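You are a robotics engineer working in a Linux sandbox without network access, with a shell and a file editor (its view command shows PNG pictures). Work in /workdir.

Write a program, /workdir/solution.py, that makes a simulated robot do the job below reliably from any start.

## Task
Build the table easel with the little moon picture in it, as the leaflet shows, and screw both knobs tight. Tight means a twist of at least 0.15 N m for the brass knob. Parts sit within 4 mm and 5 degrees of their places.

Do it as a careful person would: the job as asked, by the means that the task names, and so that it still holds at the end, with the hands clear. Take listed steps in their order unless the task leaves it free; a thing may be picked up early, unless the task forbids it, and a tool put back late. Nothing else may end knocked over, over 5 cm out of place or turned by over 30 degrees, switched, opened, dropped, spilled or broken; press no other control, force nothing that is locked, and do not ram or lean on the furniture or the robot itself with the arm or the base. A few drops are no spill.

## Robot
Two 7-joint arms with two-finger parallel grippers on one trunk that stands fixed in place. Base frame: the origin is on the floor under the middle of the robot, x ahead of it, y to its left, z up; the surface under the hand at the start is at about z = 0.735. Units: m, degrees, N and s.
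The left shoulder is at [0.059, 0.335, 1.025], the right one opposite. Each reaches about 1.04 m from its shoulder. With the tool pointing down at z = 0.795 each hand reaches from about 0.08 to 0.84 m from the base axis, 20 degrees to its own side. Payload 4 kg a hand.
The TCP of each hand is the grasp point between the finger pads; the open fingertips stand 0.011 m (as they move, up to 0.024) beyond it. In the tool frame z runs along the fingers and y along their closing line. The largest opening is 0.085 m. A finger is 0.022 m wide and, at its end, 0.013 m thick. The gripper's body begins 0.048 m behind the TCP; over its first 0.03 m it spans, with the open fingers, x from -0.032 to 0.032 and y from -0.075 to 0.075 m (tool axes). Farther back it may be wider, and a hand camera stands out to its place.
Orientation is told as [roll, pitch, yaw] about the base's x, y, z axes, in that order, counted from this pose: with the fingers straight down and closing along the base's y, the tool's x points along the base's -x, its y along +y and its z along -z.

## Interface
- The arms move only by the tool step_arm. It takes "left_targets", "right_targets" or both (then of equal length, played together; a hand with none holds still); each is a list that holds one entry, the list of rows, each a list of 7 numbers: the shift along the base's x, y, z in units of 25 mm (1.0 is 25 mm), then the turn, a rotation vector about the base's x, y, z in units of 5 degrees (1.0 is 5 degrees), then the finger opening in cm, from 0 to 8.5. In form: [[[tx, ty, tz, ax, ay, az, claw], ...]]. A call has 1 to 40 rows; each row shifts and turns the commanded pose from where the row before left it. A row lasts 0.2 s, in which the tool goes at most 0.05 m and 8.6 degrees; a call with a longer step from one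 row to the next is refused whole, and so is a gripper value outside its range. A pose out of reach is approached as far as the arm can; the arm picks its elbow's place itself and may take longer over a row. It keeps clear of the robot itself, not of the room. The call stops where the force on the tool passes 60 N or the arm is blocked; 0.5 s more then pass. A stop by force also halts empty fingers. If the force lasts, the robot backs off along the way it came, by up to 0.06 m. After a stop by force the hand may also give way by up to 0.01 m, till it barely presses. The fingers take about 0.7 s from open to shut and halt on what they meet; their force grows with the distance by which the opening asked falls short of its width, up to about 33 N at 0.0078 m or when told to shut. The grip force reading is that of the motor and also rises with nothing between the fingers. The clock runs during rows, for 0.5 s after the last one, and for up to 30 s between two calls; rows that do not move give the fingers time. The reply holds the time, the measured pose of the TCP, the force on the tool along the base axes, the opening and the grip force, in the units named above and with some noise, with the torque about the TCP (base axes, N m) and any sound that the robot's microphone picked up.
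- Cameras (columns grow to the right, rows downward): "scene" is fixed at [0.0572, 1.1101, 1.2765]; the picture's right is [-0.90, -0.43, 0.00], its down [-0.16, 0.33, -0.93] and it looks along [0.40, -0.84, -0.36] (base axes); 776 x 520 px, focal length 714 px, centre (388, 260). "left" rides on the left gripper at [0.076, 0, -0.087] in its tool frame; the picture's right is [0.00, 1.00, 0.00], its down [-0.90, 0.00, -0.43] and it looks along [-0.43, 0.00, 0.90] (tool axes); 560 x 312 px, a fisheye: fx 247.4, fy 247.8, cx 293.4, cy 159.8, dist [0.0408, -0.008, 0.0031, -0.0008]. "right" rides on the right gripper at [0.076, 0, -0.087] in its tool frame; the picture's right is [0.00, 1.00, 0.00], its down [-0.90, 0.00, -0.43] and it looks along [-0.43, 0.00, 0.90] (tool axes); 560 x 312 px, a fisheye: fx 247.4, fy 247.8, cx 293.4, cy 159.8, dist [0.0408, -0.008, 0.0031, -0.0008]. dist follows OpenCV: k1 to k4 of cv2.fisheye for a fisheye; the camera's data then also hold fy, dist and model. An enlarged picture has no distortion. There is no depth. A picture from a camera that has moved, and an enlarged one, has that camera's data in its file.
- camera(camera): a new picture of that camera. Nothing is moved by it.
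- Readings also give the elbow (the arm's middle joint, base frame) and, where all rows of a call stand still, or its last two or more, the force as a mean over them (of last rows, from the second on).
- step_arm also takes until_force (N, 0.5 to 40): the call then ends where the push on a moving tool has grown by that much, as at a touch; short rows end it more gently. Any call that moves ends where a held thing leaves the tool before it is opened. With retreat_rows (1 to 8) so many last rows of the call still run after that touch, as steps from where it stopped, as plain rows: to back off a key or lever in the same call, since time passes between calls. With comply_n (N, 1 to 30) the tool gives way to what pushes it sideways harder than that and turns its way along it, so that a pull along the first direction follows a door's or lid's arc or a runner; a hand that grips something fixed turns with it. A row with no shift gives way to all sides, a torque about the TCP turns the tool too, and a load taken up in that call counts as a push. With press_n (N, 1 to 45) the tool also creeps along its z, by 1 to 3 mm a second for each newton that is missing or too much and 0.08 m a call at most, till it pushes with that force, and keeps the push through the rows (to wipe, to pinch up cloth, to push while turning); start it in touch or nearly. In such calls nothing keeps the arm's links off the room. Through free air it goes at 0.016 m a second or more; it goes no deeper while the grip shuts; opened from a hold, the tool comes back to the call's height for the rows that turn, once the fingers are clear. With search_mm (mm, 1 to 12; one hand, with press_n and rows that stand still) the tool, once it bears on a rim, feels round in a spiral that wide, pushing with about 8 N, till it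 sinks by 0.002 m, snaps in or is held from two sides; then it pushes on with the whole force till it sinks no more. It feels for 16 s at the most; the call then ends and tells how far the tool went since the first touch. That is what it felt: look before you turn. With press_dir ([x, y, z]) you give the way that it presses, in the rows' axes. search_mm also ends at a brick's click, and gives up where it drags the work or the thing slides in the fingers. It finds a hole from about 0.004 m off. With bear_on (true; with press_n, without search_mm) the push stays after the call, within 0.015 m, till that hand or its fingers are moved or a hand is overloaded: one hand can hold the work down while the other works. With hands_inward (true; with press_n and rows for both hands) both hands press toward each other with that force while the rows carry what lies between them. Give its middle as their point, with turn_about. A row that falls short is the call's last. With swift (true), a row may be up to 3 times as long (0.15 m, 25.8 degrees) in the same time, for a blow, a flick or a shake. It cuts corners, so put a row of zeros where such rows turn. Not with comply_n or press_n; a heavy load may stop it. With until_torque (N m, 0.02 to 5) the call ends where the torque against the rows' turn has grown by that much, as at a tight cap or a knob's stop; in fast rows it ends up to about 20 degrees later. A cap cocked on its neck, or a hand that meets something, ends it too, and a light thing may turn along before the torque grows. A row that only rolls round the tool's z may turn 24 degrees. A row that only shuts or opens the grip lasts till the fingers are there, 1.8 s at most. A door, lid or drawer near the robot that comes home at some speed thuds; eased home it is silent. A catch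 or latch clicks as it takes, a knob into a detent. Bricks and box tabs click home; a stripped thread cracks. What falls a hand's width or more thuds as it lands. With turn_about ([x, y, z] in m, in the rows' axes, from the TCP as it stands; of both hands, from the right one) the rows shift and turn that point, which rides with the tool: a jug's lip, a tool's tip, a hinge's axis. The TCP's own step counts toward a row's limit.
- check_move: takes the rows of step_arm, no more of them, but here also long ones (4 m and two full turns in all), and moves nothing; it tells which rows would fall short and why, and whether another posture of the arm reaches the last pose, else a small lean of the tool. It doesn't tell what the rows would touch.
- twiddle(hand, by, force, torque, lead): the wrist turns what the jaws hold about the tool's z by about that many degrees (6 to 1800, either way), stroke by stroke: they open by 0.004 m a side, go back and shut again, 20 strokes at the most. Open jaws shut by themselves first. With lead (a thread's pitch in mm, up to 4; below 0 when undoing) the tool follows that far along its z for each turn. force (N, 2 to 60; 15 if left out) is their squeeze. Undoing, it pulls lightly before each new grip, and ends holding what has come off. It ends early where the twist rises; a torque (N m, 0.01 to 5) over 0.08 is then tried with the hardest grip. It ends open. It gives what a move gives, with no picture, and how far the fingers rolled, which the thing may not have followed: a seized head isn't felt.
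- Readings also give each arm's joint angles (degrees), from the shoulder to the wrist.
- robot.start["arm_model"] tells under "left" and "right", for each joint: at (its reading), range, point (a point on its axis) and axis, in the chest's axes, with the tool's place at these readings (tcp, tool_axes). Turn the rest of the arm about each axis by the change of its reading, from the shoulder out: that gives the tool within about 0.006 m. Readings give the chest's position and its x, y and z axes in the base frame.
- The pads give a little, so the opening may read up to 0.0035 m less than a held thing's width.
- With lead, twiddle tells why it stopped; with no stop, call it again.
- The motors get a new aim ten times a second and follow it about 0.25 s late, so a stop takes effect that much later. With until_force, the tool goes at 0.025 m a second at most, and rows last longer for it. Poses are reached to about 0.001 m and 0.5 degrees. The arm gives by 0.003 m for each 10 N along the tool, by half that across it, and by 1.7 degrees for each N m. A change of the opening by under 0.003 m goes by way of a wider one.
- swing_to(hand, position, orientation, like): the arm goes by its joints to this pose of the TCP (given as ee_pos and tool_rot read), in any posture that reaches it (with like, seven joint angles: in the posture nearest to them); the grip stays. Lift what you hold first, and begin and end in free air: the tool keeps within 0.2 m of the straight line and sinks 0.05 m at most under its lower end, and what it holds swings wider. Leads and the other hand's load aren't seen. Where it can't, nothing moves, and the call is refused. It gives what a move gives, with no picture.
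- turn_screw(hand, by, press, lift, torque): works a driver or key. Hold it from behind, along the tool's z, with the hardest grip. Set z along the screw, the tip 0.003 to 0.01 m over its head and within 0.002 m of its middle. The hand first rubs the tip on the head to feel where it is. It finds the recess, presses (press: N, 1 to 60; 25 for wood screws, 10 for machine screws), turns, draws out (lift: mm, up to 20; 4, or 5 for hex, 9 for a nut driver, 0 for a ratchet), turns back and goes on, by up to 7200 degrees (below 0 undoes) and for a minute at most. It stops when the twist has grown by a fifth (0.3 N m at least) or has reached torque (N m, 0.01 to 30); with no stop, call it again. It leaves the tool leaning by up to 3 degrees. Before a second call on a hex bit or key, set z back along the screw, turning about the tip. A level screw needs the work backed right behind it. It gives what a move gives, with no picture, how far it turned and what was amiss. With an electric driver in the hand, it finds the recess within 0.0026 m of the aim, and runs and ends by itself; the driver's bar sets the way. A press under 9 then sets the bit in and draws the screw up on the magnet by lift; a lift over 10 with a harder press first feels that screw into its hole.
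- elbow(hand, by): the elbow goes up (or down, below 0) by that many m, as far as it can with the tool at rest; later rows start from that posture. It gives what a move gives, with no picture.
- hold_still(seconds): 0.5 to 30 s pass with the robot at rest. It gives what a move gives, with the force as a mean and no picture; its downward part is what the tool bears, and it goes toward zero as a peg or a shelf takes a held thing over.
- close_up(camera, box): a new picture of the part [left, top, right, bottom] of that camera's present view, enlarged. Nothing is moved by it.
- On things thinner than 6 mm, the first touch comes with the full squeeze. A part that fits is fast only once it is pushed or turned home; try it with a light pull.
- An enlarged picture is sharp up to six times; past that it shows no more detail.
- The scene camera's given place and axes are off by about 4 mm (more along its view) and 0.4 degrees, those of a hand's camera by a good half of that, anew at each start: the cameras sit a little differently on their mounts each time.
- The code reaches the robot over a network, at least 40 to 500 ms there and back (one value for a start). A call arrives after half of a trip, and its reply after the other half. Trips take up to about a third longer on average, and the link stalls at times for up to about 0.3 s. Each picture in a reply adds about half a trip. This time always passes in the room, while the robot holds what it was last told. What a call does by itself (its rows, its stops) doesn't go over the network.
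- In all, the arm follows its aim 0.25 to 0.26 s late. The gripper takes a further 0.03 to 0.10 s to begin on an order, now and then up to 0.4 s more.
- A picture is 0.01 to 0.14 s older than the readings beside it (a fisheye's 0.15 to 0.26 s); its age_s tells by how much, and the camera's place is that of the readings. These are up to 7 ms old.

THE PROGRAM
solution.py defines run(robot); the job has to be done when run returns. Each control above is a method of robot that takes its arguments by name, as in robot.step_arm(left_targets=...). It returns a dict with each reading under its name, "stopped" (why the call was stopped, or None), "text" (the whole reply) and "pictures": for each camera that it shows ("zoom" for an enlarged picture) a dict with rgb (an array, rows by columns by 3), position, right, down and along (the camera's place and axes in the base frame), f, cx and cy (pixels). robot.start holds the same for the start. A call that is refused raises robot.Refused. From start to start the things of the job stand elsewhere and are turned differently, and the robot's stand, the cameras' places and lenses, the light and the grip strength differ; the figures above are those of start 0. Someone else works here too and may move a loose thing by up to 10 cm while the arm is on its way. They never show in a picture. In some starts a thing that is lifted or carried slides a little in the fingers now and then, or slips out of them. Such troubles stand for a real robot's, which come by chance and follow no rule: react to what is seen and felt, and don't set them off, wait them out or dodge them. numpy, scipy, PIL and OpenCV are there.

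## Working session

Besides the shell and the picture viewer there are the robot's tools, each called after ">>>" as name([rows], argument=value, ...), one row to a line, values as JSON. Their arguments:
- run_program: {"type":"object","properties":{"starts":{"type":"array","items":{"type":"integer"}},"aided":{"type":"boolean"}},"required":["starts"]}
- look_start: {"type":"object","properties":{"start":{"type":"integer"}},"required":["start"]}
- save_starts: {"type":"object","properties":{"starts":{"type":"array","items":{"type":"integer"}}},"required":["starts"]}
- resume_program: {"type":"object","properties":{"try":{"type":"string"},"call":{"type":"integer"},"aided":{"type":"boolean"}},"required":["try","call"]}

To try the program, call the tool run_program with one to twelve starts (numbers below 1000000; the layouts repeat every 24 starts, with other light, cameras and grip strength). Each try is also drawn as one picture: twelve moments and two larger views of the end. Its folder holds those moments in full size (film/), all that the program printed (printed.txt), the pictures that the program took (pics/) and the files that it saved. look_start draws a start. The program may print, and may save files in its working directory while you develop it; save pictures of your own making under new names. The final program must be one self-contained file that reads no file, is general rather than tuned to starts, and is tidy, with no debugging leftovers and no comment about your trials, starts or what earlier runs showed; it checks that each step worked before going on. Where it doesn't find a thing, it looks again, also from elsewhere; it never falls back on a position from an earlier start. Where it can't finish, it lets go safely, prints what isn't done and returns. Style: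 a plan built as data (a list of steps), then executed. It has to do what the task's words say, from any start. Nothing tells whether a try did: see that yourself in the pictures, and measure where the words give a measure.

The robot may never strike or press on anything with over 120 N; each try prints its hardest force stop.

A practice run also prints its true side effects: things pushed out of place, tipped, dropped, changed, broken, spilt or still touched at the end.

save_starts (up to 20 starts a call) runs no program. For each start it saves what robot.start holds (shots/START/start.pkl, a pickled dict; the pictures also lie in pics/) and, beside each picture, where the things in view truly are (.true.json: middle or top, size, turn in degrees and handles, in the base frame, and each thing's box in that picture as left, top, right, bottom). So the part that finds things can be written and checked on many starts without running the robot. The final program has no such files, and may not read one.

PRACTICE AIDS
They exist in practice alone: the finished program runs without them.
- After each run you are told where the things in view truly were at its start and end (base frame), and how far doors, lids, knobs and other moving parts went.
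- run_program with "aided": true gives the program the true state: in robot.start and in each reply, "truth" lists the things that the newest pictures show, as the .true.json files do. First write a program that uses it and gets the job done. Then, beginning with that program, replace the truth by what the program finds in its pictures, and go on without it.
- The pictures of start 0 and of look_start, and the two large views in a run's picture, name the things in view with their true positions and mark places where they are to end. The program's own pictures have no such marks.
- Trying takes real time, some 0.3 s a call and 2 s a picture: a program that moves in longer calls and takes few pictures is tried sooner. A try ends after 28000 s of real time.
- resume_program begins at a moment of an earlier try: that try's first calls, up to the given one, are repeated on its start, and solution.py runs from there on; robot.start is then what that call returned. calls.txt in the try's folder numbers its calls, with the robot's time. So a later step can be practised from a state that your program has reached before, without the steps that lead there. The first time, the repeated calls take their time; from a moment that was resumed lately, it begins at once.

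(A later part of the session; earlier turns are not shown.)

```bash
cd /workdir; python3 - <<'E'
import sys; sys.path.insert(0,'dev'); from sub import sub
f='src/70_mounting.py'
sub(f,'''        spots = [part.middle for part in work.all(fitting.shape) if part.place is None]
        if not spots:
            continue
''','''        spots = [part.middle for part in work.all(fitting.shape)]
''')
sub(f,'''    built = work.load(work.one(BASE)).at(base_pose)
''','''    built = BASE.boxes.at(base_pose)
''')
sub(f,'''far_first(free_places(work, fitting.shape), base_pose, arms[0])''','''far_first(fitting.places, base_pose, arms[0])''')
sub(f,"each loose part can","each part can")
sub('src/80_plan.py',"return workable(work, 0.008) and choose()","return choose()")
E
cd dev; cat > y4.py <<'E'
from y3 import *
w,p,what=case(16)
for a in w.arms: w.park(a); a.bounds=WIDE_JOINTS
w.one(BASE).pose=shift(0,.2)@w.one(BASE).pose; p.pose=MAST.laid(p.pose)[1]; print(fmt(p.pose),[ (q.shape.name,(q.middle*1e3).round()) for q in w.parts])
brief(w,p,SHIFTING_GRIPS[MAST],[shift(z=.012)]); print(w.room.poses[7:,:3,3]*1e3)
E
OMP_NUM_THREADS=1 python3 y4.py | cut -c1-600 | head -20; time TMO=300 ./kall.sh kf.py 14 15 16 17 39 | sort -n | cut -c1-240
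```

```text
(587.1 -118.1 742.0 | -67.3 90.0 0.0) [('base', array([564., 198., 765.])), ('picture', array([745., 210., 798.])), ('picture holder', array([744., 210., 739.])), ('ledge', array([ 566., -141.,  741.])), ('top bar', array([ 587., -325.,  747.])), ('mast', array([618., -45., 742.])), ('mast', array([552., 148., 828.])), ('knob', array([501., 320., 744.])), ('knob', array([756., 359., 744.]))]
    left  [(8, 'static ok'), (6, 'room'), (6, 'reach'), (4, 'ledge')]
    right [(10, 'static ok'), (6, 'reach'), (6, 'ledge'), (2, 'room')]
[[666.509 427.5   735.   ]
 [686.509 427.5   735.   ]
 [706.509 427.5   735.   ]
 [726.509 427.5   735.   ]
 [746.509 427.5   735.   ]
 [766.509 427.5   735.   ]
 [786.509 427.5   735.   ]
 [526.509 447.5   735.   ]
 [546.509 447.5   735.   ]
 [666.509 447.5   735.   ]
 [686.509 447.5   735.   ]
 [706.509 447.5   735.   ]
 [726.509 447.5   735.   ]
 [746.509 447.5   735.   ]
 [766.509 447.5   735.   ]
 [786.509 447.5   735.   ]
 [526.509 467.5   735.   ]
                                                    ~~~~~^^^^^^^^^^^^^^^^^^^^^^^^^^^^^^^^^^^^^^
                                                    ~~~~~^^^^^^^^^^^^^^^^^^^^^^^^^^^^^^^^^^^^^^
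                                ~~~~~~^^^^^^^^^^^^^^^^^^^^^^^^^^^^^^^^^^^^^^^
                                ~~~~~~^^^^^^^^^^^^^^^^^^^^^^^^^^^^^^^^^^^^^^^
                           ~~~~^^^^^^^^
                           ~~~~^^^^^^^^
                         ^^^^^^^^^^^
                         ^^^^^^^^^^^
                      ~~~~^^^^^^^
                      ~~~~^^^^^^^
                  ~~~^^^^^^^^^^^^^^^^^^^^^^^^^^^^^^^^^^^^^^^^^^^^^^^^^^^^^^^^^^^^^^^^^^^^^^^^^^^^^^^^^^^^^^^^
                  ~~~^^^^^^^^^^^^^^^^^^^^^^^^^^^^^^^^^^^^^^^^^^^^^^^^^^^^^^^^^^^^^^^^^^^^^^^^^^^^^^^^^^^^^^^^
                  ~~~~~~~~~^^^^^^^^^^^^^^^^^^^^^^^^^^^^^^^^^^^^^^^^^^^^
                  ~~~~~~~~~^^^^^^^^^^^^^^^^^^^^^^^^^^^^^^^^^^^^^^^^^^^^
         ~~~~~^^^^^^^^^^^
         ~~~~~^^^^^^^^^^^
    find_fallen(work, part, views)
    find_fallen(work, part, views)
    flat, shown = np.log(view.sample(view.project(grid)) + 60), shown_on_grid(view, grid, blockers)
    flat, shown = np.log(view.sample(view.project(grid)) + 60), shown_on_grid(view, grid, blockers)
    for s in sys.argv[1:]: test(int(s))
    for s in sys.argv[1:]: test(int(s))
    guesses = list(itertools.islice(filter(allowed, guess(shape, stances, views, screens, area)), 100))
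    guesses = list(itertools.islice(filter(allowed, guess(shape, stances, views, screens, area)), 100))
    pose = search_anyhow(work, part, views, work.area, ruled_out, roughly=True)
    pose = search_anyhow(work, part, views, work.area, ruled_out, roughly=True)
    return [pose for _, pose in sorted(scored, key=lambda option: -option[0])]
    return [pose for _, pose in sorted(scored, key=lambda option: -option[0])]
    return np.pad(edge_maps(views, blockers, spots + level * layer * Z), ((0, 0), (pad, pad), (pad, pad)))
    return np.pad(edge_maps(views, blockers, spots + level * layer * Z), ((0, 0), (pad, pad), (pad, pad)))
    review(work)
    review(work)
    scores.append(sum(maps(level)[way, j:j + rows, i:i + columns] for (i, j, level), way in zip(cells, ways)))
    scores.append(sum(maps(level)[way, j:j + rows, i:i + columns] for (i, j, level), way in zip(cells, ways)))
    scores.append(sum(maps(level)[way, j:j + rows, i:i + columns] for (i, j, level), way in zip(cells, ways)))
    scores.append(sum(maps(level)[way, j:j + rows, i:i + columns] for (i, j, level), way in zip(cells, ways)))
    try: mount(w,p.shape)
    try: mount(w,p.shape)
    ~~~~~~^^^^^^
    ~~~~~~^^^^^^
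    ~~~~~~~~~~~^^^^^^^^^^^^^^^^^^^
    ~~~~~~~~~~~^^^^^^^^^^^^^^^^^^^
  File "/tmp/all.py", line 1774, in search_anyhow
  File "/tmp/all.py", line 1774, in search_anyhow
  File "/tmp/all.py", line 1810, in find_fallen
  File "/tmp/all.py", line 1810, in find_fallen
  File "/tmp/all.py", line 1844, in review
  File "/tmp/all.py", line 1844, in review
  File "/tmp/all.py", line 2218, in mount
  File "/tmp/all.py", line 2218, in mount
  File "/tmp/all.py", line 559, in edge_maps
  File "/tmp/all.py", line 559, in edge_maps
  File "/tmp/all.py", line 588, in maps
  File "/tmp/all.py", line 588, in maps
  File "/tmp/all.py", line 598, in <genexpr>
  File "/tmp/all.py", line 598, in <genexpr>
  File "/tmp/all.py", line 598, in guess_by_outline
  File "/tmp/all.py", line 598, in guess_by_outline
  File "/tmp/all.py", line 621, in guess
  File "/tmp/all.py", line 621, in guess
  File "/workdir/dev/kf.py", line 10, in test
  File "/workdir/dev/kf.py", line 10, in test
  File "/workdir/dev/kf.py", line 15, in <module>
  File "/workdir/dev/kf.py", line 15, in <module>
AttributeError: 'DV' object has no attribute 'sample'
AttributeError: 'DV' object has no attribute 'sample'
Traceback (most recent call last):
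Traceback (most recent call last):
15 FAIL knob k1 r0 p0 h12 base-rel(18,-54,-167) bas:R35/35*(17,120,30) bas:R19/20*(20,20,0) bas:R20/20*(-19,-19,0) bas:R20/20*(19,20,0) bas:R20/20*(-20,-19,0) bas:R20/20*(19,20,0 cpu47
16 FAIL mast k0 r10 p6 h16 base-rel(-43,-56,-23) LOW-50 [there is no way to move the mast] cpu7
39 ok knob k1 r0 p0 h12 base-rel(-33,46,166) bas:R34/34*(16,-7,30) kno:R35/54*(-31,139,158) kno:L0/10 cpu10
real	0m48.138s
user	1m21.840s
sys	0m0.523s
```

```bash
cd /workdir; cat >> dev/kin.py <<'E'
E
python3 - <<'E'
import sys; sys.path.insert(0,'dev'); from sub import sub
sub('dev/kin.py',"def _rd(","G['find_fallen']=lambda work,part,views:part.put(part.shape.laid(part.pose)[1],None)\ndef _rd(")
sub('src/80_plan.py','''            return choose()

''','''            if choose():
                return True
        return choose()

''')
E
cd dev; cat > y4.py <<'E'
from y3 import *
w,p,what=case(15)
mount(w,KNOB); print(w.note, fmt(w.one(BASE).pose), fmt(p.pose), fmt(KNOB.laid(p.pose)[1]))
for a in w.arms: w.park(a); a.bounds=WIDE_JOINTS
print([(h.arm.name,fmt(h.grip.pose)) for h in shifting_holds(w,p)], bool(choose_staging(w,p)), len(list(tumbles(w,p))))
with p.supposed_at(KNOB.laid(p.pose)[1]): print([(h.arm.name,fmt(h.grip.pose)) for h in shifting_holds(w,p)], bool(choose_staging(w,p)), len(list(tumbles(w,p))))
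E
OMP_NUM_THREADS=1 python3 y4.py | cut -c1-900 | head -20; time TMO=300 ./kall.sh kf.py 14 16 17 | sort -n | cut -c1-240 | tail
```

```text
['bas:R35/35*(17,120,30)'] (579.8 141.8 735.0 | 0.0 -0.0 57.4) (617.2 46.5 747.0 | 80.3 90.0 0.0) (617.2 46.5 747.8 | 80.3 90.0 0.0)
[] False 0
[('left', '(-17.4 0.0 6.0 | 180.0 -90.0 0.0)'), ('right', '(-17.4 0.0 6.0 | 180.0 -90.0 0.0)')] True 0
14 ok top bar k0 r-16 p0 h17 base-rel(52,-60,172) bas:L35/35*(-1,-117,0) bar:R0/10 cpu6
16 FAIL mast k0 r10 p6 h16 base-rel(-43,-56,-23) bas:L0/0*(0,61,0) LOW-50 [there is no way to move the mast] cpu11
17 ok ledge k1 r-16 p0 h14 base-rel(110,-83,163) bas:L20/20*(12,-11,30) led:L31/60*(-8,74,132) led:R31/57*(-3,58,104) led:L0/9 cpu16
real	0m24.121s
user	0m35.754s
sys	0m0.269s
```

```bash
cd /workdir/dev; sed -i "s/w.parts\[k\].put(pose,None); return/w.parts[k].put(KNOB.laid(pose)[1] if w.parts[k].shape is KNOB else pose,None); return/" kf.py; time TMO=200 ./kall.sh kf.py $(seq 0 71) | sort -n > /tmp/kf.txt; grep -c " ok " /tmp/kf.txt; grep -v " ok " /tmp/kf.txt | cut -c1-220; grep "bas:" /tmp/kf.txt | grep -c " ok "; for a in "029_start50 281" "029_start65 319"; do OMP_NUM_THREADS=1 python3 kcp.py $a; done
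```

```text
70
16 FAIL mast k0 r10 p6 h16 base-rel(-43,-56,-23) bas:L0/0*(0,61,0) LOW-50 [there is no way to move the mast] cpu16
41 FAIL ledge k1 r0 p0 h9 base-rel(-57,-97,40) LOW-58 [there is no way to move the ledge] cpu23
10
FAIL bas:R20/20*(20,63,30) led:R31/60*(-124,-179,108) led:R31/57*(44,95,89) led:R0/0*(0,40,0) cpu11
ok bas:L34/34*(30,51,30) bar:R0/10 kno:L0/10 kno:L0/10 hol:R49/49*(40,-1,0) cpu10
real	5m23.420s
user	10m35.571s
sys	0m4.208s
```

```bash
cd /workdir; ./build.sh dev "MOST_TRIES=6" "_RESUME=('/workdir/runs/029_start65',319)"
```

```text
(no output)
```

>>> resume_program(try="029_start65", call=319, aided=true)

```text
start 65: the program ran to its end; ended at 1175 s after 262 calls; force stops 0; side effects: none; picture: runs/032_start65/film.png
truly, at the start (base frame, m): easel base middle [0.458, -0.047, 0.761], turned -166.0 degrees; easel mast middle [0.489, 0.071, 0.742], turned -86.0 degrees; easel mast middle [0.538, 0.143, 0.742], turned -92.0 degrees; easel ledge middle [0.465, -0.188, 0.744], turned -3.0 degrees; easel top bar middle [0.457, -0.349, 0.744], turned 0.0 degrees; little moon picture middle [0.705, 0.119, 0.798], turned -100.0 degrees; brass knob middle [0.457, 0.217, 0.744], turned 110.0 degrees; brass knob middle [0.52, 0.241, 0.744], turned 132.0 degrees; leaflet middle [0.677, -0.2, 0.868], turned -90.0 degrees; sealed gold glitter bottle middle [0.43, 0.41, 0.793], turned -90.0 degrees; sealed silver metallic bottle middle [0.52, 0.42, 0.786], turned -90.0 degrees; caddy handle middle [0.52, 0.49, 0.791], turned 90.0 degrees; wide chip brush middle [0.597, 0.451, 0.751], turned 0.0 degrees; sealed base coat jar middle [0.44, 0.49, 0.772], turned -90.0 degrees; picture holder middle [0.705, 0.119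, 0.75], turned -100.0 degrees; narrow chip brush middle [0.665, 0.451, 0.751], turned 0.0 degrees
truly, at the end (base frame, m): easel base middle [0.457, -0.051, 0.761], turned -170.0 degrees; easel mast middle [0.505, -0.036, 0.839], turned -82.0 degrees; easel mast middle [0.407, -0.054, 0.839], turned -81.0 degrees; easel ledge middle [0.453, -0.03, 0.795], turned -170.0 degrees; easel top bar middle [0.457, -0.051, 0.909], turned -170.0 degrees; little moon picture middle [0.455, -0.033, 0.853], turned -170.0 degrees; brass knob middle [0.507, -0.052, 0.926], turned -178.0 degrees; brass knob middle [0.41, -0.07, 0.926], turned -152.0 degrees; sealed gold glitter bottle middle [0.43, 0.41, 0.793], turned -90.0 degrees; sealed silver metallic bottle middle [0.52, 0.42, 0.786], turned -90.0 degrees; caddy handle middle [0.52, 0.49, 0.791], turned 90.0 degrees; sealed base coat jar middle [0.44, 0.49, 0.772], turned -90.0 degrees; wide chip brush middle [0.597, 0.451, 0.751], turned 0.0 degrees; leaflet middle [0.677, -0.2, 0.868], turned -90.0 degrees; narrow chip brush middle [0.665, 0.451, 0.751], turned 0.0 degrees; brush rest middle [0.645, 0.461, 0.743], turned -90.0 degrees
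put the top bar on the studs
put the first knob on its stud
screw the first knob tight
put the second knob on its stud
screw the second knob tight
put the picture holder back
```

```bash
cd /workdir; grep "^==\|^!!\|MOVE\|anyhow\|sits" runs/032_start65/trace.txt | cut -c1-200; ./build.sh dev "MOST_TRIES=8" "_RESUME=('/workdir/runs/029_start50',281)"
```

```text
== 7 put the top bar on the studs call 319 cpu1
   anyhow top bar [322, 323] ('(452.4 -68.7 771.4 | 78.3 2.3 -167.3)', 2, np.False_, [0.0, 0.63]) cpu5
   anyhow top bar [325, 327, 331] ('(459.7 -55.3 900.3 | -14.6 -2.3 -165.5)', 0, np.False_, [0.68, 0.0, 0.0]) cpu4
   sits top bar True (-1.0 0.1 1.9 | -1.7 -2.5 -0.1) [0.68, 0.0, 0.0]
== 8 put the first knob on its stud call 332 cpu10
   MOVE knob left grip (0.0 0.0 25.2 | 180.0 0.0 -0.0) from (458.0 217.3 735.0 | -0.0 0.0 1.9) to (508.4 -46.3 916.8 | 10.7 0.0 14.1) mount
   sits knob True (0.3 -0.1 0.7 | 0.0 0.0 0.0) [0.92]
== 9 screw the first knob tight call 367 cpu12
   sits knob True (0.5 0.5 0.2 | 0.0 -0.0 -0.0) [0.96]
== 10 put the second knob on its stud call 443 cpu13
   MOVE knob left grip (0.0 0.0 25.2 | 180.0 0.0 -0.0) from (520.5 240.6 735.0 | -0.0 0.0 3.8) to (410.9 -68.9 916.8 | 10.7 0.0 11.9) mount
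   sits knob True (0.9 -0.8 0.5 | 0.0 0.0 -0.0) [0.94]
== 11 screw the second knob tight call 478 cpu15
   sits knob True (-0.2 0.6 -0.0 | 0.0 -0.0 -0.0) [0.97]
== 12 put the picture holder back call 559 cpu17
   MOVE picture holder right grip (0.0 -31.8 18.6 | 180.0 -50.0 90.0) from (665.6 120.0 735.0 | -0.0 -0.0 -100.6) to (705.8 118.1 735.0 | -0.0 -0.0 -100.4) SHIFT
```

>>> resume_program(try="029_start50", call=281, aided=true)

```text
start 50: the program ran to its end; ended at 687 s after 57 calls; force stops 0; side effects: none; picture: runs/033_start50/film.png
truly, at the start (base frame, m): easel base middle [0.658, 0.024, 0.761], turned 150.0 degrees; easel mast middle [0.756, 0.15, 0.742], turned -87.0 degrees; easel mast middle [0.746, 0.195, 0.742], turned -84.0 degrees; easel ledge middle [0.661, -0.121, 0.744], turned -3.0 degrees; easel top bar middle [0.68, -0.27, 0.744], turned 157.0 degrees; little moon picture middle [0.913, 0.173, 0.798], turned -96.0 degrees; brass knob middle [0.645, 0.351, 0.744], turned -135.0 degrees; brass knob middle [0.616, 0.277, 0.744], turned -123.0 degrees; sealed gold glitter bottle middle [0.63, 0.46, 0.793], turned -90.0 degrees; sealed base coat jar middle [0.64, 0.54, 0.772], turned -90.0 degrees; sealed silver metallic bottle middle [0.72, 0.47, 0.786], turned -90.0 degrees; caddy handle middle [0.72, 0.54, 0.791], turned 90.0 degrees
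truly, at the end (base frame, m): easel base middle [0.643, 0.042, 0.761], turned 88.0 degrees; easel mast middle [0.65, 0.092, 0.839], turned -92.0 degrees; easel mast middle [0.646, -0.008, 0.839], turned 178.0 degrees; easel ledge middle [0.671, -0.089, 0.744], turned 35.0 degrees; easel top bar middle [0.68, -0.27, 0.744], turned 157.0 degrees; little moon picture middle [0.913, 0.173, 0.798], turned -96.0 degrees; brass knob middle [0.645, 0.351, 0.744], turned -135.0 degrees; brass knob middle [0.616, 0.277, 0.744], turned -123.0 degrees; sealed gold glitter bottle middle [0.63, 0.46, 0.793], turned -90.0 degrees; sealed silver metallic bottle middle [0.72, 0.47, 0.786], turned -90.0 degrees; caddy handle middle [0.72, 0.54, 0.791], turned 90.0 degrees; sealed base coat jar middle [0.64, 0.54, 0.772], turned -90.0 degrees; wide chip brush middle [0.797, 0.501, 0.751], turned 0.0 degrees; leaflet middle [0.877, -0.15, 0.868], turned -90.0 degrees; round mirror bezel middle [0.47, -0.585, 0.742], turned 90.0 degrees; narrow chip brush middle [0.865, 0.501, 0.751], turned 0.0 degrees
slide the ledge down the masts
  the right arm did not get through
slide the ledge down the masts
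  there is no way to move the ledge
slide the ledge down the masts
  there is no way to move the ledge
slide the ledge down the masts
  there is no way to move the ledge
slide the ledge down the masts
  there is no way to move the ledge
slide the ledge down the masts
  there is no way to move the ledge
slide the ledge down the masts
  there is no way to move the ledge
slide the ledge down the masts
  there is no way to move the ledge
not done: slide the ledge down the masts; stand the picture on the ledge; put the top bar on the studs; put the first knob on its stud; screw the first knob tight; put the second knob on its stud; screw the second knob tight
```

```bash
cd /workdir; head -32 runs/033_start50/trace.txt | cut -c1-330
```

```text
== 5 slide the ledge down the masts call 281 cpu1
282 t541.3 swing_to {'hand': 'left', 'position': [0.599, 0.331, 1.069], 'orientation': [8.991, 19.821, -177.562], 'like': [0.0, 5.0, 5.0, 100.0, -10.0, 55.0, 10.0]}  L n0 p[599.2, 330.8, 1069.0] r[8.9, 19.6, -177.4] F[0.6, 0.1, 0.5] T[-0.01, 0.02, 0.01] w85.3   <attempt/action/mount/review/park>
283 t542.4 step_arm   R n2 p[594.4, -295.6, 1073.1] r[-4.9, 20.2, -178.3] F[-0.1, 1.0, 0.0] T[0.0, -0.02, 0.02] w84.8   <mount/review/park/travel/drive>
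!! TROUBLE the right arm did not get through mount/review/park/travel
      base (663.7 38.3 734.9 | -0.0 0.0 90.5)  
      picture (913.3 172.0 743.0 | -0.0 -0.0 -95.7)  
      picture holder (913.5 171.6 735.0 | 0.0 0.0 -95.5)  
      ledge (733.6 -11.5 752.2 | -155.0 0.4 76.4)  
      top bar (677.2 -277.7 735.0 | 0.0 0.0 156.8)  
      mast (669.6 88.3 749.9 | -0.0 -10.7 0.5) placed 
      mast (670.4 -11.7 749.9 | 10.7 -0.0 -89.5) placed 
      knob (645.4 349.5 735.0 | 0.0 -0.0 5.0)  
      knob (616.0 275.8 735.0 | -0.0 0.0 1.2)  
== 5 slide the ledge down the masts call 283 cpu1
284 t543.5 step_arm   R n2 p[599.5, -331.3, 1068.7] r[-9.0, 19.6, 177.4] F[0.3, 0.3, 0.6] T[-0.03, -0.03, 0.01] w84.8   <mount/review/park/travel/drive>
285 t547.3 swing_to {'hand': 'right', 'position': [0.599, -0.331, 1.069], 'orientation': [-8.991, 19.821, 177.562], 'like': [0.0, 5.0, 5.0, 100.0, -10.0, 55.0, 10.0]}  R n0 p[599.3, -330.8, 1068.2] r[-8.8, 19.8, 177.5] F[-0.1, -0.5, -0.4] T[-0.01, 0.0, 0.0] w84.8   <attempt/action/mount/review/park>
286 t547.3 close_up {'camera': 'left', 'box': [143, 0, 443, 200]}    <attempt/action/mount/review/_pic/picture>
287 t547.3 close_up {'camera': 'right', 'box': [143, 0, 443, 200]}    <attempt/action/mount/review/_pic/picture>
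   anyhow ledge [286, 287] ('(666.1 -83.6 735.4 | 1.4 0.4 34.7)', 0, np.True_, [0.83, 0.89]) cpu6
288 t556.7 step_arm   R n8 p[619.0, -119.3, 914.6] r[-10.1, 9.5, 178.3] F[0.3, -0.3, -0.2] T[-0.01, -0.03, -0.02] w84.8   <find_fallen/look_around/aim/travel/drive>
289 t556.7 close_up {'camera': 'right', 'box': [218, 8, 369, 191]}    <mount/review/find_fallen/look_around/_pic/picture>
290 t560.0 step_arm   R n11 p[535.1, -86.5, 973.7] r[29.8, 37.6, -143.2] F[-0.2, 0.1, -0.5] T[-0.02, 0.02, -0.01] w84.8   <find_fallen/look_around/aim/travel/drive>
291 t562.3 elbow {'hand': 'right', 'by': 0.4}  R n0 p[535.4, -86.7, 973.7] r[29.8, 37.6, -143.2] F[-0.2, 0.4, 0.6] T[0.0, 0.02, -0.01] w84.8   <review/find_fallen/look_around/aim/travel>
292 t564.6 step_arm   R n8 p[511.3, -77.9, 824.0] r[48.0, 37.6, -128.4] F[0.8, 0.0, 0.0] T[0.03, -0.02, -0.01] w84.8   <find_fallen/look_around/aim/travel/drive>
293 t564.6 close_up {'camera': 'right', 'box': [244, 19, 354, 196]}    <mount/review/find_fallen/look_around/_pic/picture>
294 t572.8 step_arm   R n33 p[641.0, -240.3, 836.7] r[-51.4, 22.6, -166.1] F[0.2, 0.4, 0.4] T[-0.01, 0.0, 0.02] w84.8   <find_fallen/look_around/aim/travel/drive>
295 t572.8 close_up {'camera': 'right', 'box': [248, 5, 338, 190]}    <mount/review/find_fallen/look_around/_pic/picture>
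   anyhow ledge [289, 293, 295] ('(666.5 -83.1 734.9 | 0.5 0.0 34.6)', 0, np.True_, [0.93, 0.94, 0.86]) cpu5
   refit ledge 0.91 (666.5 -83.2 735.0 | 0.0 0.0 34.6) moved (-0.0 -0.0 -0.0 | 0.0 0.0 0.0) [0.87, 0.91, 0.81]
296 t579.0 step_arm   R n2 p[636.8, -253.6, 871.5] r[-44.9, 20.6, -167.6] F[-0.7, 0.3, -0.4] T[0.02, -0.03, 0.06] w84.8   <mount/review/park/travel/drive>
297 t580.8 elbow {'hand': 'right', 'by': 0.4}  R n0 p[636.2, -253.2, 871.1] r[-44.9, 20.6, -167.5] F[0.2, -0.2, 0.3] T[-0.02, 0.0, 0.0] w84.8   <action/mount/review/park/travel>
298 t583.6 step_arm   R n7 p[601.2, -330.3, 1067.2] r[-9.0, 19.7, 177.4] F[0.0, -0.3, -0.1] T[0.0, 0.04, -0.01] w84.8   <mount/review/park/travel/drive>
```

View /workdir/runs/033_start50/film.png

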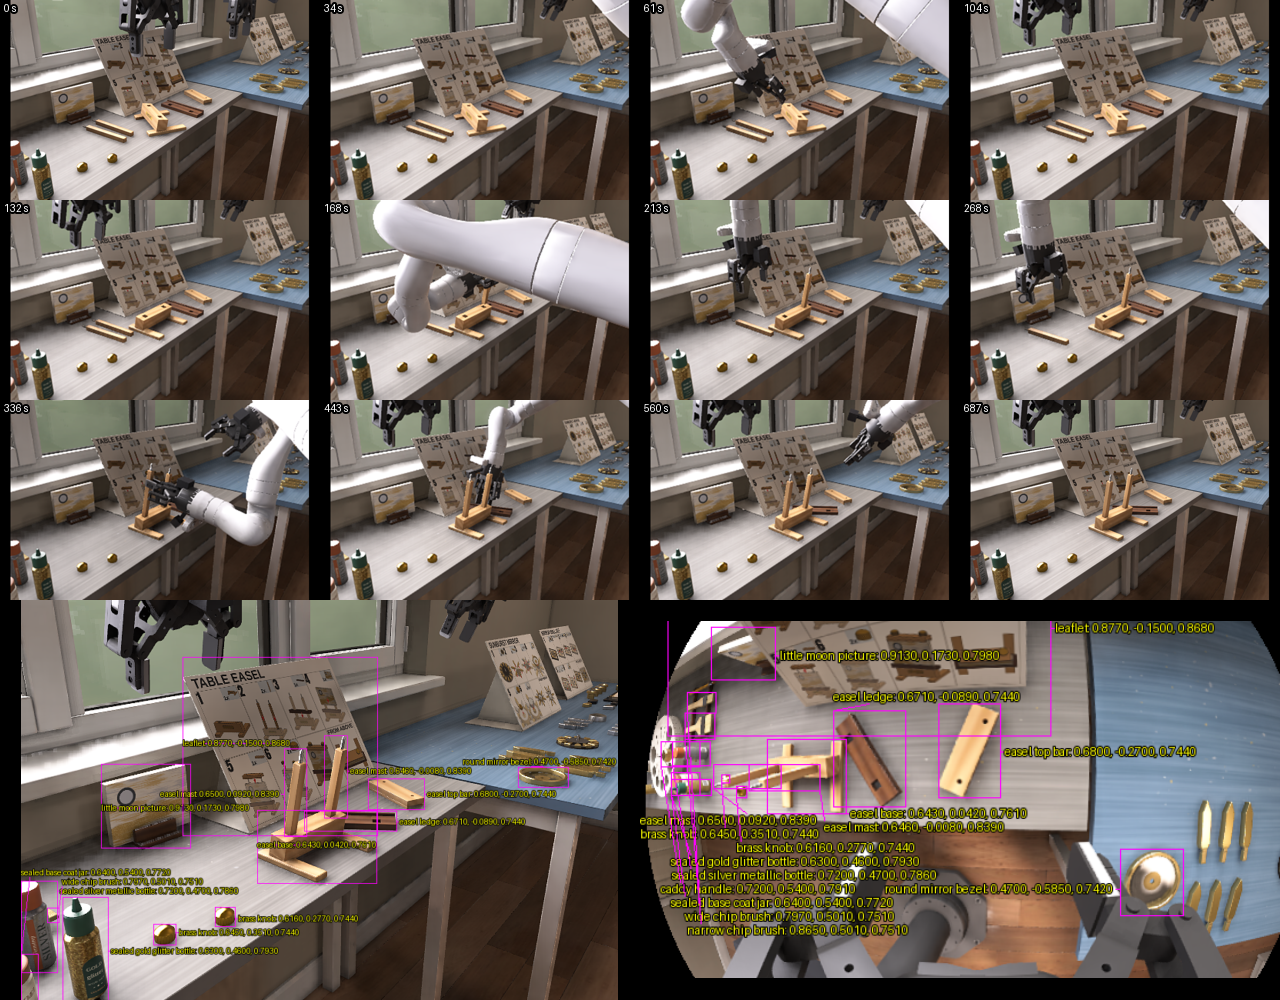

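```bash
cd /workdir; ls runs/033_start50/cp*; cd dev; cat > y4.py <<'E'
from y3 import *
w=from_cp('033_start50',int(sys.argv[1])); p=w.one(LEDGE); print(fmt(p.pose),fmt(w.one(BASE).pose),p.lost)
for a in w.arms: w.park(a); a.bounds=WIDE_JOINTS
print('cover',w.load(p).at(shift(z=0.008)@p.pose).gap(w.solids(p)), caught_at(w,LEDGE,p.pose), LEDGE.laid(p.pose)[0])
print(len(shifting_holds(w,p))); brief(w,p,SHIFTING_GRIPS[LEDGE],[shift(z=.012)])
explain(w,p,MOUNTING_GRIPS[LEDGE],targets(FITTINGS[LEDGE],w.one(BASE).pose,FITTINGS[LEDGE].places[0]),FITTINGS[LEDGE].way,[shift(z=.04)])
p.pose=on_table(.66,-.17,0); 
explain(w,p,MOUNTING_GRIPS[LEDGE],targets(FITTINGS[LEDGE],w.one(BASE).pose,FITTINGS[LEDGE].places[0]),FITTINGS[LEDGE].way,[shift(z=.04)])
E
OMP_NUM_THREADS=1 python3 y4.py $(ls ../runs/033_start50/cp* | sed 's/.*cp//;s/.pkl//' | sort -n | tail -1) | cut -c1-400
```

```text
runs/033_start50/cp281.pkl
runs/033_start50/cp283.pkl
runs/033_start50/cp300.pkl
runs/033_start50/cp306.pkl
runs/033_start50/cp312.pkl
runs/033_start50/cp318.pkl
runs/033_start50/cp324.pkl
runs/033_start50/cp330.pklTraceback (most recent call last):
  File "/workdir/dev/y4.py", line 1, in <module>
    from y3 import *
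  File "/workdir/dev/y3.py", line 24, in <module>
    else: w,p,what=case(int(i))
                   ~~~~^^^^^^^^
  File "/workdir/dev/kf.py", line 4, in case
    r,n,k,pose,what=cases[i]; w=from_cp(r,n); w.parts[k].put(KNOB.laid(pose)[1] if w.parts[k].shape is KNOB else pose,None); return w,w.parts[k],what
                    ~~~~~^^^
IndexError: list index out of range
```

```bash
cd /workdir/dev; sed -i "s/^for i in sys.argv\[1:\]:/for i in sys.argv[1:] if __name__=='__main__' else ():/" y3.py; OMP_NUM_THREADS=1 python3 y4.py 330 | cut -c1-400
```

```text
(666.5 -83.2 735.0 | 0.0 0.0 34.6) (663.7 38.3 734.9 | -0.0 0.0 90.5) False
cover -0.0029157593718663905 None 0
0
    left  [(115, 'reach'), (14, 'static ok'), (12, 'strain'), (6, 'room+base+mast+mast+knob+knob'), (6, 'room+base+mast+mast'), (5, 'room+base'), (3, 'room+base+mast')]
    right [(112, 'reach'), (16, 'strain'), (13, 'room+base'), (8, 'static ok'), (8, 'room+top bar'), (6, 'base+mast'), (3, 'room')]
left [ -2.  18.   6.  85. -14.  59.  12.] {'pick reach': 2}
right [ -2.  18.   6.  85. -14.  59.  12.] {'pick base+mast': 2}
left [ -2.  18.   6.  85. -14.  59.  12.] {'pick reach': 2}
    0 pick j [  2.  59. -29.  64.  27.  64. 150.] (635,38,980 lean10 az0 tw90) carry [  43.   51.   24.   42.  -14.   81. -117.]  None
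    1 pick j [ 18.  55.   8.  65.  -7.  60. -10.] (635,38,980 lean10 az0 tw-89) carry [33. 51. -7. 41. 11. 81. 53.]  None
right [ -2.  18.   6.  85. -14.  59.  12.] {'static ok': 2}
```

```bash
cd /workdir; python3 - <<'E'
import sys; sys.path.insert(0,'dev'); from sub import sub
sub('src/50_handling.py','''    if part.carrier is None and len(rise) == 1 and load.at(shift(z=min(height, 0.008)) @ part.pose).gap(work.solids(part)) < -2 * MM:
        return found
''','''    lying, raised = (load.at(shift(z=up) @ part.pose).gap(work.solids(part)) for up in (0, min(height, 0.008)))
    if part.carrier is None and len(rise) == 1 and raised < min(lying, 0) - 2 * MM:
        return found
''')
sub('src/60_finding.py','''        picture.lost = holder.lost = picture.lost or holder.lost
''','''        picture.lost = holder.lost = picture.lost or holder.lost
    if any(part.lost for part in work.parts) and work.one(BASE).carrier is None:
        work.refit(work.one(BASE), views)
''')
E
cd dev; OMP_NUM_THREADS=1 python3 kcp.py 033_start50 330; cat > y5.py <<'E'
from kcp import *
import rl
for r in sorted(glob.glob('/workdir/runs/029_*')):
    r=os.path.basename(r); V=rl.views(r); import re
    L=open(f'/workdir/runs/{r}/trace.txt').read()
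    for m in list(re.finditer(r'^== (\d+) .* call (\d+)',L,re.M))[3::2]:
        n=int(m[2]); ks=[int(x[1]) for x in re.finditer(r'^(\d+) .*close_up.*review/_pic',L,re.M) if int(x[1])>n][:2]
        w=rl.checkpoint(r,n)
        if len(ks)<2 or any(p.carrier in w.arms for p in w.parts): continue
        b=w.one(BASE); p0=b.pose; vs=[rl.mkview(V[k]) for k in ks]; b.pose=p0@shift(.005,-.004)@spin(Z,3)
        s=REFIT(w,b,vs); d=inverse(p0)@b.pose; print('%.2f:%.1f,%.1f,%.1f'%(s,d[0,3]*1e3,d[1,3]*1e3,heading(d[:3,0])),end='  ')
    print(r)
E
sed -i 's/^from kcp import \*/import lib\nREFIT,SUP=lib.Workplace.refit,lib.support\nfrom kcp import *\nG["support"]=SUP/' y5.py; OMP_NUM_THREADS=1 python3 y5.py
```

```text
ok led:R14/14*(-3,-30,0) led:R0/10 LOW-50 hol:L50/49*(-186,48,0) pic:L0/10 bar:R0/10 kno:L0/10 kno:L0/10 LOW-51 hol:L50/50*(186,-48,0) cpu170
0.88:0.1,1.1,-0.1  0.83:0.2,-0.1,-0.2  0.81:0.1,-0.1,-0.0  0.82:-0.1,-1.0,-0.0  0.79:-0.4,-1.1,-0.5  029_start48
0.75:0.8,-0.2,-0.1  0.81:0.7,-0.4,-0.4  0.81:0.3,-0.5,-0.1  0.80:0.3,0.0,0.0  0.82:0.1,0.7,0.3  0.82:0.5,-0.0,0.1  0.00:5.0,-4.0,3.0  029_start49
0.80:-1.9,1.1,0.1  0.81:0.1,-0.6,-0.1  0.80:0.3,0.3,0.0  0.80:0.4,0.5,-0.4  0.77:0.1,1.0,-0.8  029_start50
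0.91:0.0,0.9,0.0  0.85:-1.2,0.0,-0.3  0.88:0.3,-0.1,-0.1  0.86:0.1,-0.0,-0.3  0.88:-0.2,-1.1,0.1  0.88:-0.3,-1.1,0.2  0.87:-0.0,-1.1,0.2  029_start52
0.84:-1.1,-1.3,-0.4  0.84:-0.5,-0.1,-0.2  0.79:0.6,0.1,0.2  0.79:0.5,-0.0,0.2  0.81:0.4,0.4,0.2  029_start53
0.84:-1.9,0.8,-0.0  0.83:-0.4,-0.0,-0.0  0.83:-0.4,-0.1,0.0  0.82:-1.1,0.4,0.2  0.78:-0.3,0.0,-0.1  0.79:-0.9,0.1,-0.3  0.78:-0.6,-0.1,-0.2  029_start54
0.77:-1.5,0.3,0.2  0.80:0.1,0.4,0.0  0.82:-0.5,0.7,-0.2  0.82:-0.4,0.3,-0.0  0.79:-1.0,-1.4,-1.3  0.81:-0.4,0.1,-0.4  029_start55
0.74:1.5,0.2,0.4  0.76:0.4,0.3,0.2  0.78:0.2,0.1,-0.2  0.58:-0.0,-0.1,-0.2  0.00:5.0,-4.0,3.0  0.79:0.1,0.8,-0.4  029_start56
0.84:0.4,-0.7,-0.1  0.84:0.5,-0.1,-0.1  0.84:-0.0,-0.2,-0.2  0.84:0.5,1.2,-0.1  0.77:-0.2,-0.2,0.1  029_start59
0.81:0.5,0.7,-0.2  0.80:-0.1,0.5,0.1  0.82:-0.3,0.1,-0.2  0.82:-0.6,0.0,0.3  0.82:-1.0,0.2,-0.6  0.83:-0.1,-0.6,-0.4  029_start63
0.89:-0.2,-0.1,0.0  0.86:-0.0,-0.2,0.1  0.80:0.4,0.0,0.3  0.82:0.1,-0.7,0.1  0.81:-0.3,-0.6,0.1  0.83:-0.1,-0.4,0.1  029_start65
0.87:-2.3,-1.1,-0.4  0.87:-0.7,0.3,-0.0  0.88:-0.4,-0.2,-0.1  0.55:0.1,-2.1,2.2  0.86:-0.5,0.6,-0.4  029_start67
```

```bash
cd /workdir; python3 - <<'E'
f='src/80_plan.py'
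s=open(f).read(); a=s.index('def next_move'); b=s.index('def place_base')
s=s[:a]+'''def next_move(work, subject, choose):
    """The move that `choose` finds, or one that clears the way for it; if need be, in less easy postures.

    The last resort is to slide the half-built easel, away from the subject or into better reach.
    """
    def freed():
        with subject.supposed_at(subject.pose if subject.carrier else subject.shape.laid(subject.pose)[1]):
            fallen_flat = choose()
        return fallen_flat or choose()

    for bounds, elbows_low in ((EASY_JOINTS, False), (WIDE_JOINTS, False), (WIDE_JOINTS, True)):
        for arm in work.arms:
            arm.bounds = bounds
            if elbows_low:
                work.lower_elbow(arm)
        move = choose() or choose_clearing(work, subject, choose)
        if move:
            return move
    for arm in work.arms:
        work.park(arm)
        arm.bounds = WIDE_JOINTS
    move = subject.shape is not BASE and choose_slide(work, freed)
    if not move:
        raise Trouble(f'there is no way to move the {subject.shape.name}')
    return move


'''+s[b:]
open(f,'w').write(s)
E
cd dev; time ./kall.sh kin.py $(seq 0 19) | sort -n | cut -c1-250
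```

```text
0 ok mas:L11/88 mas:L0/0*(-5,-43,45) mas:L25/75 led:L0/10 LOW-49 hol:L50/50*(-97,9,0) pic:L0/10 bar:R14/18 kno:L0/10 kno:L0/10 hol:L22/22*(73,-9,0) sw4 el9 t613 cpu19
1 ok mas:L25/65 mas:L11/78 led:R0/10 hol:R29/29*(-40,-43,0) pic:L0/10 bar:R14/18 kno:L0/10 kno:L20/20*(6,-25,0) kno:R0/10 hol:R29/29*(40,43,0) sw4 el6 t599 cpu19
2 ok bas:L10/10*(-2,2,59) mas:L10/110 mas:L25/25*(-38,10,0) mas:L0/100 led:R0/10 LOW-50 hol:L50/50*(-186,47,0) pic:L0/10 bar:R0/10 kno:L0/10 kno:L0/10 LOW-51 hol:L50/50*(186,-47,0) sw5 el7 t625 cpu19
3 ok mas:R11/78 mas:L25/75 led:R0/10 pic:L0/10 bar:R0/10 kno:L0/10 kno:L0/10 sw2 el5 t502 cpu11
4 ok mas:R0/80 mas:L11/78 led:R0/10 hol:R50/50*(-51,32,0) pic:L0/10 bar:R0/10 kno:L0/10 kno:L0/10 hol:R50/50*(51,-32,0) sw2 el8 t551 cpu10
5 ok bas:L10/10*(23,0,175) mas:L11/78 mas:L0/0*(-34,-4,0) mas:L11/78 led:L0/10 hol:L30/30*(-91,47,15) pic:L0/10 bar:R0/10 kno:L0/10 kno:L0/10 hol:L30/30*(91,-47,15) sw1 el7 t647 cpu16
6 ok bas:L22/22*(12,9,179) mas:L11/78 mas:L11/88 led:R14/14*(-6,-30,44) led:R0/10 hol:L50/50*(-122,11,0) pic:L0/10 bar:R0/10 kno:L0/10 kno:L35/35*(-88,3,0) kno:L0/10 hol:L29/29*(122,-11,0) sw3 el8 t674 cpu13
7 ok bas:L10/10*(31,-5,178) mas:L25/65 mas:L11/88 led:R0/0*(20,-19,0) led:R0/10 pic:L14/18 bar:R0/10 kno:L0/10 kno:L0/10 sw3 el3 t551 cpu9
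8 ok bas:R10/10*(15,2,162) mas:L25/75 mas:L0/0*(12,-66,45) mas:L25/75 led:R0/10 pic:L0/10 bar:R0/10 kno:L0/10 kno:L0/10 sw4 el3 t540 cpu11
9 ok bas:L10/10*(-20,12,19) mas:L0/90 mas:L0/0*(-24,10,0) mas:L0/100 led:R0/10 hol:L29/29*(-220,-1,14) pic:L0/10 bar:R0/10 kno:L0/10 kno:L0/10 hol:L29/29*(220,1,14) sw1 el6 t617 cpu15
10 ok bas:L10/10*(4,1,169) mas:L11/88 mas:L0/0*(7,-34,0) mas:L11/88 led:R0/0*(-12,-31,0) led:R0/10 pic:L0/10 bar:R0/10 kno:L0/10 kno:L0/10 sw3 el4 t571 cpu11
11 ok mas:L25/65 mas:L25/65 led:R14/14*(-11,-30,0) led:R0/10 pic:L14/18 bar:R0/10 kno:L0/10 kno:L0/10 sw2 el6 t519 cpu8
12 ok bas:L10/10*(-2,-12,176) mas:L25/65 mas:L0/0*(15,-53,45) mas:L25/75 led:R0/0*(-2,-28,0) led:R0/10 pic:L0/10 bar:R0/10 kno:L19/19*(12,-110,0) kno:R0/10 kno:L19/19*(-29,19,0) kno:L0/10 sw2 el5 t618 cpu11
13 ok bas:R10/10*(14,-1,177) mas:L11/88 mas:L11/88 led:R0/10 LOW-50 hol:L29/29*(-31,28,0) pic:L0/10 bar:R0/10 kno:L0/10 kno:L0/10 LOW-49 hol:L29/29*(31,-28,0) sw6 el8 t624 cpu32
14 ok mas:L0/90 mas:L0/90 led:R0/10 hol:L21/21*(-26,-63,15) pic:L0/10 bar:R0/10 kno:L0/10 kno:L20/20*(-16,36,0) kno:L0/10 hol:L21/21*(26,63,15) sw1 el8 t606 cpu11
15 ok bas:L10/10*(0,-8,180) mas:L25/65 mas:L0/100 led:R0/10 pic:L0/10 bar:R0/10 kno:L0/10 kno:L35/35*(-143,114,90) kno:L0/10 sw2 el6 t567 cpu12
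16 ok bas:L10/10*(8,-14,96) mas:L25/65 mas:L0/100 led:R0/10 hol:R50/50*(-41,17,0) pic:L0/10 bar:R0/10 kno:L0/10 kno:L0/10 hol:L21/21*(41,-17,0) sw2 el7 t583 cpu13
17 ok mas:L11/78 mas:L11/78 led:R0/10 hol:R50/50*(-38,1,0) pic:L0/10 bar:R0/0*(4,5,45) bar:R0/10 kno:L0/10 kno:L0/10 hol:R50/50*(38,-1,0) sw8 el11 t623 cpu13
18 ok mas:L25/75 mas:L10/99 led:L0/10 pic:L15/18 bar:R15/18 kno:L0/10 kno:L0/10 sw0 el5 t525 cpu9
19 ok bas:R10/10*(16,8,169) mas:L11/78 mas:L11/88 led:R0/0*(6,-27,0) led:R0/10 pic:L14/18 bar:R0/10 kno:L0/10 kno:L0/10 sw1 el8 t567 cpu12
real	2m29.031s
user	4m48.055s
sys	0m1.994s
```

```bash
cd /workdir; ./build.sh dev "MOST_TRIES=8"
```

```text
(no output)
```

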